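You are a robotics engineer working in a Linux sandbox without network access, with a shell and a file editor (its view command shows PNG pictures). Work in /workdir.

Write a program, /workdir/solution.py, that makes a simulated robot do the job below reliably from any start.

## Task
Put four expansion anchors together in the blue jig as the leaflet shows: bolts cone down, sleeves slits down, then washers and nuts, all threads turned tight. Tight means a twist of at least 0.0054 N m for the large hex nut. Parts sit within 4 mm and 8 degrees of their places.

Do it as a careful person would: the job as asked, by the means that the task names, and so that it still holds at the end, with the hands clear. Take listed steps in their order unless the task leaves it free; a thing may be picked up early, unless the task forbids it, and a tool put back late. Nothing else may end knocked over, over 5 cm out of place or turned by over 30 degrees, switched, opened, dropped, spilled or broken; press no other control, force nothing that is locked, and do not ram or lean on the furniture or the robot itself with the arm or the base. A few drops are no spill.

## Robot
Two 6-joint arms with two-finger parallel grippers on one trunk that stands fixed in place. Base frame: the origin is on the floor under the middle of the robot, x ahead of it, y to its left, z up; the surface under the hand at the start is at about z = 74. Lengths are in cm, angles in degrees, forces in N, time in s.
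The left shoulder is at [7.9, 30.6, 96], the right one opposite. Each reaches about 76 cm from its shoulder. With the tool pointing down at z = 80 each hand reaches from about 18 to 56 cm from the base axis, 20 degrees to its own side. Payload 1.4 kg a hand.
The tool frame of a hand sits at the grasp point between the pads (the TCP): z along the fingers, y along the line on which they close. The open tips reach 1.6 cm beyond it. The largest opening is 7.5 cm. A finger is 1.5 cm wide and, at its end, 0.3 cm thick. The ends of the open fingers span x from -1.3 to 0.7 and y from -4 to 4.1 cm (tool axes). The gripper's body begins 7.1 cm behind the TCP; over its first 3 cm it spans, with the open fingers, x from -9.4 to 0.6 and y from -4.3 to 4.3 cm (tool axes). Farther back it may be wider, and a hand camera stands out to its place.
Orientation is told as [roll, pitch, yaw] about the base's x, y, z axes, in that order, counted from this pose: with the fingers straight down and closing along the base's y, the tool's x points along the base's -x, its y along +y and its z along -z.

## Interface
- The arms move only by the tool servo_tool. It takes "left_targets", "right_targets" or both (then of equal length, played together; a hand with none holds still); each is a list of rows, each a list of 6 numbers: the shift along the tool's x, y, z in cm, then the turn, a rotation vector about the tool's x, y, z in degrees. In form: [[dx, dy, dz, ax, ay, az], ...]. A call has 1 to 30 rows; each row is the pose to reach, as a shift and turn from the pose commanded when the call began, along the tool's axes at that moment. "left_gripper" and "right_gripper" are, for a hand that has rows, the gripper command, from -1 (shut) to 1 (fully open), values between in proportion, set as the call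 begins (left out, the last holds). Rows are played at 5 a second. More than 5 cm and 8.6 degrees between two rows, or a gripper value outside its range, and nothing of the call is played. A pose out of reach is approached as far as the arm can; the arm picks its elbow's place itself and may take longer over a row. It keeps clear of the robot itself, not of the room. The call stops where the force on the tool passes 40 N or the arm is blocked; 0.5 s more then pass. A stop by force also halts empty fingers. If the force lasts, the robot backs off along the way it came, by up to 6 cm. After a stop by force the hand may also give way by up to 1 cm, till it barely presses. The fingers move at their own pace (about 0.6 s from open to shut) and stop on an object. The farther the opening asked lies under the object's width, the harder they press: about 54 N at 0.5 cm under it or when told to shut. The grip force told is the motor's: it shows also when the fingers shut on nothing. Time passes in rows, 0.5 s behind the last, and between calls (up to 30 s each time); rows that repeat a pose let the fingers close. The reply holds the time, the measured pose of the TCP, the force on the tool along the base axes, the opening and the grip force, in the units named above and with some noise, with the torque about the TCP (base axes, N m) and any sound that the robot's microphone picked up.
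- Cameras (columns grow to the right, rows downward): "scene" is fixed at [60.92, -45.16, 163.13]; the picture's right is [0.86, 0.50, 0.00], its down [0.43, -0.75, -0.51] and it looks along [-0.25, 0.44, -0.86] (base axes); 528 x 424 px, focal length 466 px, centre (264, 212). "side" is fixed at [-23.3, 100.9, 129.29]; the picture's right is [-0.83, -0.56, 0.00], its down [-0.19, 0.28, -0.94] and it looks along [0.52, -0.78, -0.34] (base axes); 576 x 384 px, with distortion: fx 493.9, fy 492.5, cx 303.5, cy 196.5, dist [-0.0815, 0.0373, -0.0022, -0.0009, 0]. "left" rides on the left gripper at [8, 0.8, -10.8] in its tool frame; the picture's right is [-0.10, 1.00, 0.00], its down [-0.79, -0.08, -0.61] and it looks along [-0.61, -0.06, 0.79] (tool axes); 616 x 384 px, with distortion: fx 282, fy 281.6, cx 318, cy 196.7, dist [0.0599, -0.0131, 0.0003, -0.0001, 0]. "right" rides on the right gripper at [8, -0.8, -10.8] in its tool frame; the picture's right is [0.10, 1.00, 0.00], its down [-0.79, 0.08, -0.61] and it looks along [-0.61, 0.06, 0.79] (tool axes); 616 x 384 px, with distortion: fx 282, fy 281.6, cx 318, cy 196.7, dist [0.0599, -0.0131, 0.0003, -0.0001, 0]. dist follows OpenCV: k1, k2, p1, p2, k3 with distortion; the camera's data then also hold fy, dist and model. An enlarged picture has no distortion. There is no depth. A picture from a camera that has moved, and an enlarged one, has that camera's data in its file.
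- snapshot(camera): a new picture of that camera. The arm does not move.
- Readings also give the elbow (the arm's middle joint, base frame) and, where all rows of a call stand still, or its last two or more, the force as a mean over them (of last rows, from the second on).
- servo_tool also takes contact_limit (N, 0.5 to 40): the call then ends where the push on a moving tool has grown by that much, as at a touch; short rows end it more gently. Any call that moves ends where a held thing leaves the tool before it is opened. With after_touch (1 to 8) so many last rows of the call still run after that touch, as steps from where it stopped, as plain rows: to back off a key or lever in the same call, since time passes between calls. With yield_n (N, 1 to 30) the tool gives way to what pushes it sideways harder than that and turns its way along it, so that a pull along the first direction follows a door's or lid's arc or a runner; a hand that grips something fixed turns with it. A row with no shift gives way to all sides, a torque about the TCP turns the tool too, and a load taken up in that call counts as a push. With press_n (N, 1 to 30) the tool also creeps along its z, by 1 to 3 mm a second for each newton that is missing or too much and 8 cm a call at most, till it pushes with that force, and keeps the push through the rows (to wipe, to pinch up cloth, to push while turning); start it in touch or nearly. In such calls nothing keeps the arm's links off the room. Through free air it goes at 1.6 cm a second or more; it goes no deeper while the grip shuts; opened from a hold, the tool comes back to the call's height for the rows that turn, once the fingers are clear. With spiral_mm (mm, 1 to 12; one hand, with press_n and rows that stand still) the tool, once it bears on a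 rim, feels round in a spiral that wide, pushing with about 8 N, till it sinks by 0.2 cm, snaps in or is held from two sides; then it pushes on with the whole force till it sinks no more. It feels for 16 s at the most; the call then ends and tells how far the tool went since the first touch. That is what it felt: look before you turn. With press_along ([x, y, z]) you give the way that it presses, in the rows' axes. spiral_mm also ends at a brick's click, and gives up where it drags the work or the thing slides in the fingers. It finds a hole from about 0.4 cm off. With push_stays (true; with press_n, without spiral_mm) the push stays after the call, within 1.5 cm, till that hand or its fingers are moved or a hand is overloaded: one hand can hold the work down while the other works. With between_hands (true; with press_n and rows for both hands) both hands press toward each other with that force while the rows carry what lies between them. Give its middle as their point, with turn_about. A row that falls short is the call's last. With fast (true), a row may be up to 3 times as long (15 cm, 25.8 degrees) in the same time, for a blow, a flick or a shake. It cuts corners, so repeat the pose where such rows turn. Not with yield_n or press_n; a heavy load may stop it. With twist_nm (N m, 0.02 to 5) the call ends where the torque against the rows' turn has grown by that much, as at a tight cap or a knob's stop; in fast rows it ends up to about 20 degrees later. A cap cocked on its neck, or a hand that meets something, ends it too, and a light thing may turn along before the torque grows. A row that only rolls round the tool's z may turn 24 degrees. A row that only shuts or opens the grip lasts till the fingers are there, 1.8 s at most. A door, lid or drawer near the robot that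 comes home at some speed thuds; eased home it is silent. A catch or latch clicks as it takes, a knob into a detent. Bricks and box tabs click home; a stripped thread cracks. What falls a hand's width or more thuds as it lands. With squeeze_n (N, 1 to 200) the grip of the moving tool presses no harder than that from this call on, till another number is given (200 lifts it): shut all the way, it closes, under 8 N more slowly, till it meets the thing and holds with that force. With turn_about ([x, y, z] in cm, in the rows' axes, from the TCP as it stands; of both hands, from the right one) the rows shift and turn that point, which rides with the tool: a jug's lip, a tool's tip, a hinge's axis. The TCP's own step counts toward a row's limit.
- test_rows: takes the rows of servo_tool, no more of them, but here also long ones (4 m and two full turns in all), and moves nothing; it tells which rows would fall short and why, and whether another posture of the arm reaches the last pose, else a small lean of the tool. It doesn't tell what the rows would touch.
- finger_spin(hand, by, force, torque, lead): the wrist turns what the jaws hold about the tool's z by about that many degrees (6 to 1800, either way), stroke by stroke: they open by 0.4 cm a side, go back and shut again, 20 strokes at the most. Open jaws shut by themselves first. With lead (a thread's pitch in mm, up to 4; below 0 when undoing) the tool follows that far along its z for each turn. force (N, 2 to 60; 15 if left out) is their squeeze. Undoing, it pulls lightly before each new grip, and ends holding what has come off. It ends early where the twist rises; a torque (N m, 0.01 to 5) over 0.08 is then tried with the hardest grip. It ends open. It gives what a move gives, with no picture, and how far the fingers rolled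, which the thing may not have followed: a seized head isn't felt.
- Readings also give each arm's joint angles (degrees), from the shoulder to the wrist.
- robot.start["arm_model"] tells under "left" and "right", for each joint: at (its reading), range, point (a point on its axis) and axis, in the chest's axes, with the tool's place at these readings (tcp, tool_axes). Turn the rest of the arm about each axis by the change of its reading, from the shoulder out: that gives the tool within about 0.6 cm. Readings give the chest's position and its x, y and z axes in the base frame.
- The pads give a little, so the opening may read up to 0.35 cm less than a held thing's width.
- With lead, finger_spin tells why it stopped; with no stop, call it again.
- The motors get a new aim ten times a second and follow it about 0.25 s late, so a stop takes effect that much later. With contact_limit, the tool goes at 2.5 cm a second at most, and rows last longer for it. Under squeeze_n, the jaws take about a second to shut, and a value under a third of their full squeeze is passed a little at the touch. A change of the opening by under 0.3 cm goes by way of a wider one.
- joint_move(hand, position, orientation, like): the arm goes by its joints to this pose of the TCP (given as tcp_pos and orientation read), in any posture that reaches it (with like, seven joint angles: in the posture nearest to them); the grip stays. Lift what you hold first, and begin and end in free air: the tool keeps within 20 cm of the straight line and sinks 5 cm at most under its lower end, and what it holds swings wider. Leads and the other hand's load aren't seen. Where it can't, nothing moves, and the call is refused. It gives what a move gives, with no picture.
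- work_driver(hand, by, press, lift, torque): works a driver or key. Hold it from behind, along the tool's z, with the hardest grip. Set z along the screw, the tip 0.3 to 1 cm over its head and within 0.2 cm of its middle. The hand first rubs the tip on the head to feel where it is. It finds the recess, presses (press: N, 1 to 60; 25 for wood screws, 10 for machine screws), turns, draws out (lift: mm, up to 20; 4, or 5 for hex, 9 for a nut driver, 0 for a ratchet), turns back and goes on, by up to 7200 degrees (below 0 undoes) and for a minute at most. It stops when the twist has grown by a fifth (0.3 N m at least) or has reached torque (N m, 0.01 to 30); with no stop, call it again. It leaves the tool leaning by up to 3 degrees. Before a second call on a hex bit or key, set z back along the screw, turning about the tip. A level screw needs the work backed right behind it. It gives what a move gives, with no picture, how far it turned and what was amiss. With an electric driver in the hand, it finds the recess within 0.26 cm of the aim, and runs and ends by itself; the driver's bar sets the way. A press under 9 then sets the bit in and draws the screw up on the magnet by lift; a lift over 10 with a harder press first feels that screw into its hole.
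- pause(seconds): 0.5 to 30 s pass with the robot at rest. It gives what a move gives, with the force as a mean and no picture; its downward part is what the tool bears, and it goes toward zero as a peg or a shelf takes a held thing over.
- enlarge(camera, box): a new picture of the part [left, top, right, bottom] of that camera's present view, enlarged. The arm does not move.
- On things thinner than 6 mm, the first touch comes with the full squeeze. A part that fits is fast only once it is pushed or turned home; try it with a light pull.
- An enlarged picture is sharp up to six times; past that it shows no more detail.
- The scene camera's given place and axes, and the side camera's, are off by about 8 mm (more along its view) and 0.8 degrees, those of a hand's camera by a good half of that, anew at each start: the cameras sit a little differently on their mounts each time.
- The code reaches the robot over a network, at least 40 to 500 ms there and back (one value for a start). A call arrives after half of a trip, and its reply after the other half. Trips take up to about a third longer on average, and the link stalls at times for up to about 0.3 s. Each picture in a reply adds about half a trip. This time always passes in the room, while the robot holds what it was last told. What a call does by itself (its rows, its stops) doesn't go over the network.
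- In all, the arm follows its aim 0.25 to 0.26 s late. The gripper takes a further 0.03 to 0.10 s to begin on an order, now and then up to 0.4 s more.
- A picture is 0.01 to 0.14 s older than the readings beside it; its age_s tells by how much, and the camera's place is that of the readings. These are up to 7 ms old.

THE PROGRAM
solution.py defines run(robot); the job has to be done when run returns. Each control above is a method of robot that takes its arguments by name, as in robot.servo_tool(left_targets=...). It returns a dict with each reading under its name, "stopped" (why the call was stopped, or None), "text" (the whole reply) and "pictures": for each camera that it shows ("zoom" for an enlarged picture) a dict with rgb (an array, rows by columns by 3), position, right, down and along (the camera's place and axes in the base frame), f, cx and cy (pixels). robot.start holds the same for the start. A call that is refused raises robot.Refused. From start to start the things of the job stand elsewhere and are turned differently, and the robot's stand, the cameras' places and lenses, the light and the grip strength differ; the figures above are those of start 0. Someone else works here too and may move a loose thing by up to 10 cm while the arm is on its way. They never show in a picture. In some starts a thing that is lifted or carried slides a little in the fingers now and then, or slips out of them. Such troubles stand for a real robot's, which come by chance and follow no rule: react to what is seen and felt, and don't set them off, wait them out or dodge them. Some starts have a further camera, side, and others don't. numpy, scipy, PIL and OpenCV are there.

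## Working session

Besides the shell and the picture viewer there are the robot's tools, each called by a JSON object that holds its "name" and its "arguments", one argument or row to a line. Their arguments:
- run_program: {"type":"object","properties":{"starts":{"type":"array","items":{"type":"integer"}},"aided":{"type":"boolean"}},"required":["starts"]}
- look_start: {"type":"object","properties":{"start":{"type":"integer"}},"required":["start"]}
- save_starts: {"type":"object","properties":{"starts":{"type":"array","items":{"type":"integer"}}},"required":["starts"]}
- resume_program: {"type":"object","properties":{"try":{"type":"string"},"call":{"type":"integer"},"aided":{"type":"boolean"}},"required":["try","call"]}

Start 0 reads:
time: 0.0
left_tcp_pos: [30.35, 38.51, 96.77]
left_orientation: [0.4, 0.3, 0.1]
left_ft_force: [0.1, 0.3, -1.1]
left_ft_torque: [-0.01, -0.02, -0.01]
left_finger_gap: 7.51
left_gripper_force: 0.0
left_joint angles: [-16.2, 6.3, 0.0, 100.9, 73.1, 90.5, -16.1]
left_elbow: [10.75, 31.35, 122.14]
right_tcp_pos: [30.62, -24.95, 103.18]
right_orientation: [-0.2, 0.1, -0.1]
right_ft_force: [-0.4, 0.1, -0.2]
right_ft_torque: [0.0, 0.04, 0.01]
right_finger_gap: 7.49
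right_gripper_force: 0.0
right_joint angles: [10.0, 6.1, 0.0, 86.4, 87.7, 90.1, 10.1]
right_elbow: [11.03, -29.21, 122.17]
chest position: [-0.01, -0.01, 96.01]
chest axes: [[1.0, 0.0, 0.0], [0.0, 1.0, 0.0], [0.0, 0.0, 1.0]]
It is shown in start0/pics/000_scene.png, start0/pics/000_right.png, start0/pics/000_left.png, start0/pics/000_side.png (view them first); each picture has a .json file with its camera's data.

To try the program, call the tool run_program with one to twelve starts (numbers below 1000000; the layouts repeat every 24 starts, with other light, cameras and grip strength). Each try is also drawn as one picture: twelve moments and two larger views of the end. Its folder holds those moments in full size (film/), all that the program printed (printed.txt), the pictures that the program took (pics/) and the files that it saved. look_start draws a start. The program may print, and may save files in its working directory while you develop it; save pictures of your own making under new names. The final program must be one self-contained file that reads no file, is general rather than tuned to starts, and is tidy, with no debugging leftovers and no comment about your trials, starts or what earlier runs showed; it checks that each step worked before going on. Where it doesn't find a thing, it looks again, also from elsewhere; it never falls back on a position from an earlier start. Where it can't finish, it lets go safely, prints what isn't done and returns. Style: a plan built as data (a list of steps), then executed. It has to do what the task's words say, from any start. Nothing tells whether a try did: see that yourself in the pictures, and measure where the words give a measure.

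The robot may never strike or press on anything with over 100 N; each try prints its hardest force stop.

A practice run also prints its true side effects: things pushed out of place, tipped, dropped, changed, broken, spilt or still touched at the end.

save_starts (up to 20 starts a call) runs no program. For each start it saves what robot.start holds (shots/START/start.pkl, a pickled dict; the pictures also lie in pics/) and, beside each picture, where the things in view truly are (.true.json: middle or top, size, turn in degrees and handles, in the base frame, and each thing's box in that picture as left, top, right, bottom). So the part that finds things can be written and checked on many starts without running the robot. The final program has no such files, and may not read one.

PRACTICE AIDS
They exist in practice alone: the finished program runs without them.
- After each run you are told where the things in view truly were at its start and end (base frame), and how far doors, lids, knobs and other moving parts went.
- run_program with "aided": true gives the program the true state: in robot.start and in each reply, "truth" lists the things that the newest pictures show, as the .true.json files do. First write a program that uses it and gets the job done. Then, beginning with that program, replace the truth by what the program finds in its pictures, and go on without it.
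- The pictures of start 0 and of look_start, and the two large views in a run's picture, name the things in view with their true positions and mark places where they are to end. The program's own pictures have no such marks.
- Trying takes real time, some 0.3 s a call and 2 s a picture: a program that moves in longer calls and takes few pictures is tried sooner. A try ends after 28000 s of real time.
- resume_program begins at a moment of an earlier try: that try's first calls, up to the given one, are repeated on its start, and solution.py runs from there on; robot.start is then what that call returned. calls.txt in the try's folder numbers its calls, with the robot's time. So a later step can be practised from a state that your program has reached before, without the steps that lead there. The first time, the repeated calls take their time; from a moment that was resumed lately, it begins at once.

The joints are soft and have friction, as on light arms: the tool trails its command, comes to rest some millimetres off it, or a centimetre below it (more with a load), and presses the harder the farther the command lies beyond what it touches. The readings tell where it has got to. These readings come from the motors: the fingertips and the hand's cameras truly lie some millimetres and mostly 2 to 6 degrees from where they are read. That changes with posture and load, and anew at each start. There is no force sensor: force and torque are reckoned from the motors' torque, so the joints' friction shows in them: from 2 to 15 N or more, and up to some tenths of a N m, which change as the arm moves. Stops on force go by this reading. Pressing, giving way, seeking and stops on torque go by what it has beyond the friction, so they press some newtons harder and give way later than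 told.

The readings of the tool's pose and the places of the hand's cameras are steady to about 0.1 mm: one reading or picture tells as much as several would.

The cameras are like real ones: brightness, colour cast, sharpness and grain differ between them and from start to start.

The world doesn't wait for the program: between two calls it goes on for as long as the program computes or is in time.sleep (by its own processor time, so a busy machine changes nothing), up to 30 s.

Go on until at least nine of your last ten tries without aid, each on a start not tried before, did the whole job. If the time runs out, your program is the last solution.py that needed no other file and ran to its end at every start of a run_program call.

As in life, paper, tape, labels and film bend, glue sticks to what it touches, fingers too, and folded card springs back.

```bash
cd /workdir; ls -laR . | head -50; nproc; free -g; python3 -V; pip list 2>/dev/null
```

```text
.:
total 16
drwxr-xr-x  4 agent agent 4096 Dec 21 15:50 .
drwxr-xr-x 22 root  root  4096 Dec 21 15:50 ..
drwxr-xr-x  2 agent agent 4096 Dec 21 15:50 pics
drwxr-xr-x  3 agent agent 4096 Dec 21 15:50 start0

./pics:
total 8
drwxr-xr-x 2 agent agent 4096 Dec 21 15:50 .
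drwxr-xr-x 4 agent agent 4096 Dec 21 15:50 ..

./start0:
total 12
drwxr-xr-x 3 agent agent 4096 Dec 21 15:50 .
drwxr-xr-x 4 agent agent 4096 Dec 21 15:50 ..
drwxr-xr-x 2 agent agent 4096 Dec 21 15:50 pics

./start0/pics:
total 1220
drwxr-xr-x 2 agent agent   4096 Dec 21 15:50 .
drwxr-xr-x 3 agent agent   4096 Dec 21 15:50 ..
-rw-r--r-- 1 agent agent    275 Jan  1  1970 000_left.json
-rw-r--r-- 1 agent agent 265331 Jan  1  1970 000_left.png
-rw-r--r-- 1 agent agent    277 Jan  1  1970 000_right.json
-rw-r--r-- 1 agent agent 304480 Jan  1  1970 000_right.png
-rw-r--r-- 1 agent agent    195 Jan  1  1970 000_scene.json
-rw-r--r-- 1 agent agent 358139 Jan  1  1970 000_scene.png
-rw-r--r-- 1 agent agent    276 Jan  1  1970 000_side.json
-rw-r--r-- 1 agent agent 287707 Jan  1  1970 000_side.png
2
               total        used        free      shared  buff/cache   available
Mem:               3           0           3           0           0           3
Swap:              0           0           0
Python 3.13.15
```

View /workdir/start0/pics/000_scene.png

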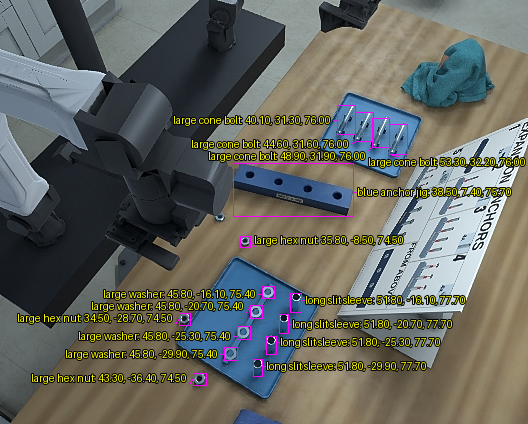

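View /workdir/start0/pics/000_right.png

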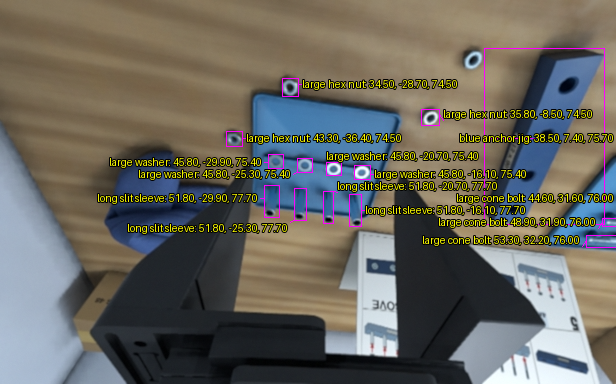

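View /workdir/start0/pics/000_left.png

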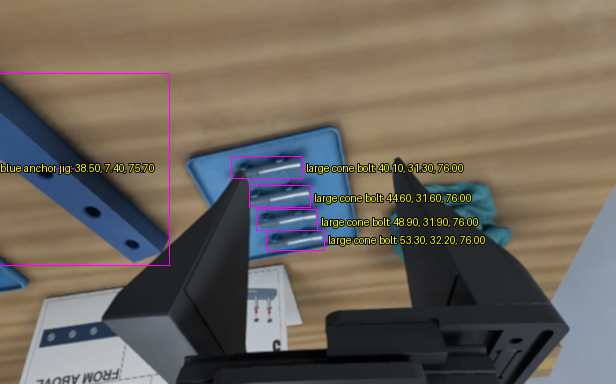

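View /workdir/start0/pics/000_side.png

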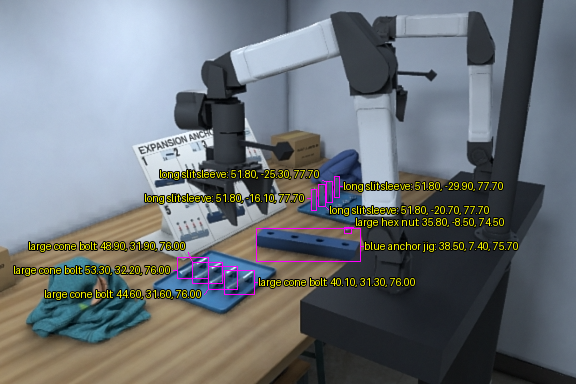

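{"name": "save_starts", "arguments": {
  "starts": [0,1,2,3,4,5,6,7,8,9,10,11,12,13,14,15,16,17,18,19]
}}

```text
shots/0: start.pkl, pics/000_scene.true.json, pics/000_right.true.json, pics/000_left.true.json, pics/000_side.true.json
shots/1: start.pkl, pics/000_scene.true.json, pics/000_right.true.json, pics/000_left.true.json, pics/000_side.true.json
shots/2: start.pkl, pics/000_scene.true.json, pics/000_right.true.json, pics/000_left.true.json, pics/000_side.true.json
shots/3: start.pkl, pics/000_scene.true.json, pics/000_right.true.json, pics/000_left.true.json, pics/000_side.true.json
shots/4: start.pkl, pics/000_scene.true.json, pics/000_right.true.json, pics/000_left.true.json, pics/000_side.true.json
shots/5: start.pkl, pics/000_scene.true.json, pics/000_right.true.json, pics/000_left.true.json, pics/000_side.true.json
shots/6: start.pkl, pics/000_scene.true.json, pics/000_right.true.json, pics/000_left.true.json, pics/000_side.true.json
shots/7: start.pkl, pics/000_scene.true.json, pics/000_right.true.json, pics/000_left.true.json, pics/000_side.true.json
shots/8: start.pkl, pics/000_scene.true.json, pics/000_right.true.json, pics/000_left.true.json, pics/000_side.true.json
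shots/9: start.pkl, pics/000_scene.true.json, pics/000_right.true.json, pics/000_left.true.json, pics/000_side.true.json
shots/10: start.pkl, pics/000_scene.true.json, pics/000_right.true.json, pics/000_left.true.json, pics/000_side.true.json
shots/11: start.pkl, pics/000_scene.true.json, pics/000_right.true.json, pics/000_left.true.json, pics/000_side.true.json
shots/12: start.pkl, pics/000_scene.true.json, pics/000_right.true.json, pics/000_left.true.json, pics/000_side.true.json
shots/13: start.pkl, pics/000_scene.true.json, pics/000_right.true.json, pics/000_left.true.json, pics/000_side.true.json
shots/14: start.pkl, pics/000_scene.true.json, pics/000_right.true.json, pics/000_left.true.json, pics/000_side.true.json
shots/15: start.pkl, pics/000_scene.true.json, pics/000_right.true.json, pics/000_left.true.json, pics/000_side.true.json
shots/16: start.pkl, pics/000_scene.true.json, pics/000_right.true.json, pics/000_left.true.json, pics/000_side.true.json
shots/17: start.pkl, pics/000_scene.true.json, pics/000_right.true.json, pics/000_left.true.json, pics/000_side.true.json
shots/18: start.pkl, pics/000_scene.true.json, pics/000_right.true.json, pics/000_left.true.json, pics/000_side.true.json
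shots/19: start.pkl, pics/000_scene.true.json, pics/000_right.true.json, pics/000_left.true.json, pics/000_side.true.json
```

```bash
cd /workdir; cat start0/pics/*.json; python3 -c "
import numpy, scipy, cv2, PIL; print(numpy.__version__, scipy.__version__, cv2.__version__, PIL.__version__)"; python3 -c "help('modules')" 2>/dev/null | head -100; which gcc g++ cc
```

```text
{"position": [22.47, 39.23, 107.49], "right": [0.0959, 0.9954, 0.0055], "down": [0.7912, -0.0796, 0.6063], "along": [0.604, -0.0539, -0.7952], "f": 282.0, "cx": 318.0, "cy": 196.7, "fy": 281.6, "dist": [0.0599, -0.0131, 0.0003, -0.0001, 0], "model": "radial", "age_s": 0.023}{"position": [22.61, -25.68, 113.93], "right": [-0.0954, 0.9955, -0.0036], "down": [0.7891, 0.0778, 0.6093], "along": [0.6068, 0.0553, -0.7929], "f": 282.0, "cx": 318.0, "cy": 196.7, "fy": 281.6, "dist": [0.0599, -0.0131, 0.0003, -0.0001, 0], "model": "radial", "age_s": 0.037}{"position": [60.92, -45.16, 163.13], "right": [0.8648, 0.5021, 0.0], "down": [0.4333, -0.7464, -0.5051], "along": [-0.2536, 0.4369, -0.863], "f": 466.3, "cx": 264.0, "cy": 212.0, "age_s": 0.036}{"position": [-23.3, 100.9, 129.29], "right": [-0.8308, -0.5566, 0.0], "down": [-0.1879, 0.2805, -0.9413], "along": [0.5239, -0.782, -0.3377], "f": 493.9, "cx": 303.5, "cy": 196.5, "fy": 492.5, "dist": [-0.0815, 0.0373, -0.0022, -0.0009, 0], "model": "radial", "age_s": 0.038}2.3.5 1.16.1 4.12.0 12.3.0

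Please wait a moment while I gather a list of all available modules...

OpenGL              _stat               fcntl               readline
PIL                 _statistics         filecmp             reprlib
__future__          _string             fileinput           resource
__hello__           _strptime           fnmatch             rlcompleter
__phello__          _struct             fractions           robot_link
_abc                _suggestions        fsspec              runpy
_aix_support        _symtable           ftplib              sched
_android_support    _sysconfig          functools           scipy
_apple_support      _sysconfigdata__linux_x86_64-linux-gnu gc                  secrets
_ast                _testbuffer         genericpath         select
_asyncio            _testcapi           getopt              selectors
_bisect             _testclinic         getpass             shelve
_blake2             _testclinic_limited gettext             shlex
_bz2                _testexternalinspection glfw                shutil
_codecs             _testimportmultiple glob                signal
_codecs_cn          _testinternalcapi   graphlib            site
_codecs_hk          _testlimitedcapi    grp                 smtplib
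_codecs_iso2022     _testmultiphase     gzip                socket
_codecs_jp          _testsinglephase    hashlib             socketserver
_codecs_kr          _thread             heapq               sqlite3
_codecs_tw          _threading_local    hmac                sre_compile
_collections        _tokenize           html                sre_constants
_collections_abc    _tracemalloc        http                sre_parse
_colorize           _typing             idlelib             ssl
_compat_pickle      _uuid               imaplib             stat
_compression        _warnings           importlib           statistics
_contextvars        _weakref            importlib_resources string
_csv                _weakrefset         inspect             stringprep
_ctypes             _xxtestfuzz         io                  struct
_ctypes_test        _zoneinfo           ipaddress           subprocess
_curses             abc                 itertools           symtable
_curses_panel       absl                json                sys
_datetime           antigravity         keyword             sysconfig
_dbm                argparse            linecache           syslog
_decimal            array               locale              tabnanny
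_elementtree        ast                 logging             tarfile
_functools          asyncio             lzma                tempfile
_gdbm               atexit              mailbox             termios
_hashlib            base64              marshal             test
_heapq              bdb                 math                textwrap
_imp                binascii            mimetypes           this
_interpchannels     bisect              mmap                threading
_interpqueues       builtins            modulefinder        time
_interpreters       bz2                 mujoco              timeit
_io                 cProfile            multiprocessing     tkinter
_ios_support        calendar            netrc               token
_json               cmath               ntpath              tokenize
_locale             cmd                 nturl2path          tomllib
_lsprof             code                numbers             trace
_lzma               codecs              numpy               traceback
_markupbase         codeop              opcode              tracemalloc
_md5                collections         operator            tty
_multibytecodec     colorsys            optparse            turtle
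_multiprocessing    compileall          os                  turtledemo
_opcode             concurrent          pathlib             types
_opcode_metadata    configparser        pdb                 typing
_operator           contextlib          pickle              typing_extensions
_osx_support        contextvars         pickletools         unicodedata
_pickle             copy                pkgutil             unittest
_posixshmem         copyreg             platform            urllib
_posixsubprocess    csv                 plistlib            uuid
_py_abc             ctypes              poplib              venv
_pydatetime         curses              posix               warnings
_pydecimal          cv2                 posixpath           wave
_pyio               dataclasses         pprint              weakref
_pylong             datetime            profile             webbrowser
_pyrepl             dbm                 pstats              wsgiref
_queue              decimal             pty                 xml
_random             difflib             pwd                 xmlrpc
_sha1               dis                 py_compile          xxlimited
_sha2               doctest             pyclbr              xxlimited_35
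_sha3               email               pydoc               xxsubtype
_signal             encodings           pydoc_data          zipapp
_sitebuiltins       ensurepip           pyexpat             zipfile
_socket             enum                queue               zipimport
_sqlite3            errno               quopri              zipp
_sre                etils               random              zlib
_ssl                faulthandler        re                  zoneinfo

Enter any module name to get more help.  Or, type "modules spam" to search
for modules whose name or summary contain the string "spam".
which: no gcc in (/usr/local/sbin:/usr/local/bin:/usr/sbin:/usr/bin:/sbin:/bin)
which: no g++ in (/usr/local/sbin:/usr/local/bin:/usr/sbin:/usr/bin:/sbin:/bin)
which: no cc in (/usr/local/sbin:/usr/local/bin:/usr/sbin:/usr/bin:/sbin:/bin)
```

{"name": "save_starts", "arguments": {
  "starts": [20,21,22,23]
}}

```text
shots/20: start.pkl, pics/000_scene.true.json, pics/000_right.true.json, pics/000_left.true.json, pics/000_side.true.json
shots/21: start.pkl, pics/000_scene.true.json, pics/000_right.true.json, pics/000_left.true.json, pics/000_side.true.json
shots/22: start.pkl, pics/000_scene.true.json, pics/000_right.true.json, pics/000_left.true.json, pics/000_side.true.json
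shots/23: start.pkl, pics/000_scene.true.json, pics/000_right.true.json, pics/000_left.true.json, pics/000_side.true.json
```

```bash
cd /workdir; ls -R shots/0; cat shots/0/pics/000_scene.true.json; python3 -c "
import pickle
d=pickle.load(open('shots/0/start.pkl','rb'))
for k,v in d.items():
    if k=='pictures':
        for c,p in v.items():
            print(c,{a:(b if a!='rgb' else b.shape) for a,b in p.items()})
    else: print(k,':',v)
"
```

```text
shots/0:
pics
start.pkl

shots/0/pics:
000_left.json
000_left.png
000_left.true.json
000_right.json
000_right.png
000_right.true.json
000_scene.json
000_scene.png
000_scene.true.json
000_side.json
000_side.png
000_side.true.json
{"time_s": 0.0, "things": [{"name": "blue anchor jig", "centre": [38.5, 7.4, 75.7], "size": [26.0, 5.0, 3.4], "yaw": 14.0, "tilt": 0, "foot_top_z": [74.0, 77.4], "box": [233, 163, 353, 216]}, {"name": "large cone bolt", "centre": [40.1, 31.3, 76.0], "size": [1.6, 1.6, 9.0], "yaw": 4.0, "tilt": 90, "foot_top_z": [75.1, 76.9], "box": [337, 105, 355, 134]}, {"name": "long slit sleeve", "centre": [51.8, -16.1, 77.7], "size": [1.6, 1.6, 6.6], "yaw": -90.0, "tilt": 0, "foot_top_z": [74.4, 81.0], "box": [290, 293, 301, 312]}, {"name": "large washer", "centre": [45.8, -16.1, 75.4], "size": [2.4, 2.3, 0.2], "yaw": -90.0, "tilt": 0, "foot_top_z": [75.3, 75.5], "box": [262, 286, 274, 298]}, {"name": "large cone bolt", "centre": [44.6, 31.6, 76.0], "size": [1.6, 1.6, 9.0], "yaw": -176.0, "tilt": 90, "foot_top_z": [75.1, 76.9], "box": [355, 112, 373, 141]}, {"name": "long slit sleeve", "centre": [51.8, -20.7, 77.7], "size": [1.6, 1.6, 6.6], "yaw": -70.0, "tilt": 0, "foot_top_z": [74.4, 81.0], "box": [279, 314, 288, 333]}, {"name": "large washer", "centre": [45.8, -20.7, 75.4], "size": [2.4, 2.3, 0.2], "yaw":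 -90.0, "tilt": 0, "foot_top_z": [75.3, 75.5], "box": [250, 305, 262, 318]}, {"name": "large cone bolt", "centre": [48.9, 31.9, 76.0], "size": [1.6, 1.6, 9.0], "yaw": 4.0, "tilt": 90, "foot_top_z": [75.1, 76.9], "box": [372, 118, 389, 147]}, {"name": "long slit sleeve", "centre": [51.8, -25.3, 77.7], "size": [1.6, 1.6, 6.6], "yaw": -50.0, "tilt": 0, "foot_top_z": [74.4, 81.0], "box": [266, 336, 276, 354]}, {"name": "large washer", "centre": [45.8, -25.3, 75.4], "size": [2.4, 2.3, 0.2], "yaw": -90.0, "tilt": 0, "foot_top_z": [75.3, 75.5], "box": [237, 326, 250, 339]}, {"name": "large cone bolt", "centre": [53.3, 32.2, 76.0], "size": [1.6, 1.6, 9.0], "yaw": 4.0, "tilt": 90, "foot_top_z": [75.1, 76.9], "box": [389, 124, 407, 154]}, {"name": "long slit sleeve", "centre": [51.8, -29.9, 77.7], "size": [1.6, 1.6, 6.6], "yaw": -30.0, "tilt": 0, "foot_top_z": [74.4, 81.0], "box": [253, 359, 262, 376]}, {"name": "large washer", "centre": [45.8, -29.9, 75.4], "size": [2.4, 2.3, 0.2], "yaw": -90.0, "tilt": 0, "foot_top_z": [75.3, 75.5], "box": [224, 347, 237, 360]}, {"name": "large hex nut", "centre": [43.3, -36.4, 74.5], "size": [1.9, 2.2, 1.0], "yaw": -78.0, "tilt": 0, "foot_top_z": [74.0, 75.0], "box": [193, 373, 206, 385]}, {"name": "large hex nut", "centre": [35.8, -8.5, 74.5], "size": [1.9, 2.2, 1.0], "yaw": 117.0, "tilt": 0, "foot_top_z": [74.0, 75.0], "box": [240, 236, 250, 247]}, {"name": "large hex nut", "centre": [34.5, -28.7, 74.5], "size": [1.9, 2.2, 1.0], "yaw": -110.0, "tilt": 0, "foot_top_z": [74.0, 75.0], "box": [179, 313, 190, 325]}]}stopped : None
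text : time: 0.0
left_tcp_pos: [30.35, 38.51, 96.77]
left_orientation: [0.4, 0.3, 0.1]
left_ft_force: [0.1, 0.3, -1.1]
left_ft_torque: [-0.01, -0.02, -0.01]
left_finger_gap: 7.51
left_gripper_force: 0.0
left_joint angles: [-16.2, 6.3, 0.0, 100.9, 73.1, 90.5, -16.1]
left_elbow: [10.75, 31.35, 122.14]
right_tcp_pos: [30.62, -24.95, 103.18]
right_orientation: [-0.2, 0.1, -0.1]
right_ft_force: [-0.4, 0.1, -0.2]
right_ft_torque: [0.0, 0.04, 0.01]
right_finger_gap: 7.49
right_gripper_force: 0.0
right_joint angles: [10.0, 6.1, 0.0, 86.4, 87.7, 90.1, 10.1]
right_elbow: [11.03, -29.21, 122.17]
chest position: [-0.01, -0.01, 96.01]
chest axes: [[1.0, 0.0, 0.0], [0.0, 1.0, 0.0], [0.0, 0.0, 1.0]]
time : 0.0
left_tcp_pos : [30.35, 38.51, 96.77]
left_orientation : [0.4, 0.3, 0.1]
left_ft_force : [0.1, 0.3, -1.1]
left_ft_torque : [-0.01, -0.02, -0.01]
left_finger_gap : 7.51
left_gripper_force : 0.0
left_joint angles : [-16.2, 6.3, 0.0, 100.9, 73.1, 90.5, -16.1]
left_elbow : [10.75, 31.35, 122.14]
right_tcp_pos : [30.62, -24.95, 103.18]
right_orientation : [-0.2, 0.1, -0.1]
right_ft_force : [-0.4, 0.1, -0.2]
right_ft_torque : [0.0, 0.04, 0.01]
right_finger_gap : 7.49
right_gripper_force : 0.0
right_joint angles : [10.0, 6.1, 0.0, 86.4, 87.7, 90.1, 10.1]
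right_elbow : [11.03, -29.21, 122.17]
chest position : [-0.01, -0.01, 96.01]
chest axes : [[1.0, 0.0, 0.0], [0.0, 1.0, 0.0], [0.0, 0.0, 1.0]]
scene {'position': array([ 60.92, -45.16, 163.13]), 'right': array([0.8648, 0.5021, 0.    ]), 'down': array([ 0.4333, -0.7464, -0.5051]), 'along': array([-0.2536,  0.4369, -0.863 ]), 'f': 466.3, 'cx': 264.0, 'cy': 212.0, 'age_s': 0.036, 'rgb': (424, 528, 3)}
right {'position': array([ 22.61, -25.68, 113.93]), 'right': array([-0.0954,  0.9955, -0.0036]), 'down': array([0.7891, 0.0778, 0.6093]), 'along': array([ 0.6068,  0.0553, -0.7929]), 'f': 282.0, 'cx': 318.0, 'cy': 196.7, 'fy': 281.6, 'dist': array([ 0.0599, -0.0131,  0.0003, -0.0001,  0.    ]), 'model': 'radial', 'age_s': 0.037, 'rgb': (384, 616, 3)}
left {'position': array([ 22.47,  39.23, 107.49]), 'right': array([0.0959, 0.9954, 0.0055]), 'down': array([ 0.7912, -0.0796,  0.6063]), 'along': array([ 0.604 , -0.0539, -0.7952]), 'f': 282.0, 'cx': 318.0, 'cy': 196.7, 'fy': 281.6, 'dist': array([ 0.0599, -0.0131,  0.0003, -0.0001,  0.    ]), 'model': 'radial', 'age_s': 0.023, 'rgb': (384, 616, 3)}
side {'position': array([-23.3 , 100.9 , 129.29]), 'right': array([-0.8308, -0.5566,  0.    ]), 'down': array([-0.1879,  0.2805, -0.9413]), 'along': array([ 0.5239, -0.782 , -0.3377]), 'f': 493.9, 'cx': 303.5, 'cy': 196.5, 'fy': 492.5, 'dist': array([-0.0815,  0.0373, -0.0022, -0.0009,  0.    ]), 'model': 'radial', 'age_s': 0.038, 'rgb': (384, 576, 3)}
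arm_model : {'left': {'at': [-16.21, 6.27, 0.0, 100.87, 73.07, 90.48, -16.14], 'range': [[-148.0, 173.0], [-88.0, 118.0], [0.0, 0.0], [2.0, 175.0], [-88.0, 88.0], [2.0, 178.0], [-118.0, 118.0]], 'point': [[6.0, 30.0, -4.09], [7.92, 30.56, 0.0], [7.92, 30.56, 0.0], [10.69, 31.36, 26.24], [34.87, 38.39, 24.76], [38.64, 39.49, 17.34], [34.82, 38.41, 13.83]], 'axis': [[0.0, 0.0, -1.0], [-0.2791, 0.9603, 0.0], [0.0, 0.0, 0.0], [-0.2791, 0.9603, 0.0], [-0.2791, 0.9603, 0.0], [0.9603, 0.2791, -0.0036], [0.0058, -0.007, 1.0]], 'slides': [False, False, False, False, False, False, False], 'tcp': [30.35, 38.5, 0.75], 'tool_axes': [[-1.0, -0.0011, 0.0058], [-0.0011, 1.0, 0.007], [-0.0058, 0.007, -1.0]]}, 'right': {'at': [9.95, 6.05, 0.0, 86.41, 87.7, 90.14, 10.09], 'range': [[-148.0, 173.0], [-88.0, 118.0], [0.0, 0.0], [2.0, 175.0], [-88.0, 88.0], [2.0, 178.0], [-118.0, 118.0]], 'point': [[6.0, -30.0, -4.09], [7.97, -29.65, 0.0], [7.97, -29.65, 0.0], [10.71, -29.17, 26.25], [35.07, -24.9, 31.2], [38.94, -24.22, 23.79], [35.05, -24.91, 20.27]], 'axis': [[0.0, 0.0, 1.0], [-0.1728, 0.985, 0.0], [0.0, 0.0, 0.0], [-0.1728, 0.985, 0.0], [-0.1728, 0.985, 0.0], [-0.985, -0.1728, 0.0027], [-0.0023, -0.0028, -1.0]], 'slides': [False, False, False, False, False, False, False], 'tcp': [30.62, -24.94, 7.18], 'tool_axes': [[-1.0, 0.0024, 0.0023], [0.0024, 1.0, -0.0028], [-0.0023, -0.0028, -1.0]]}}
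```

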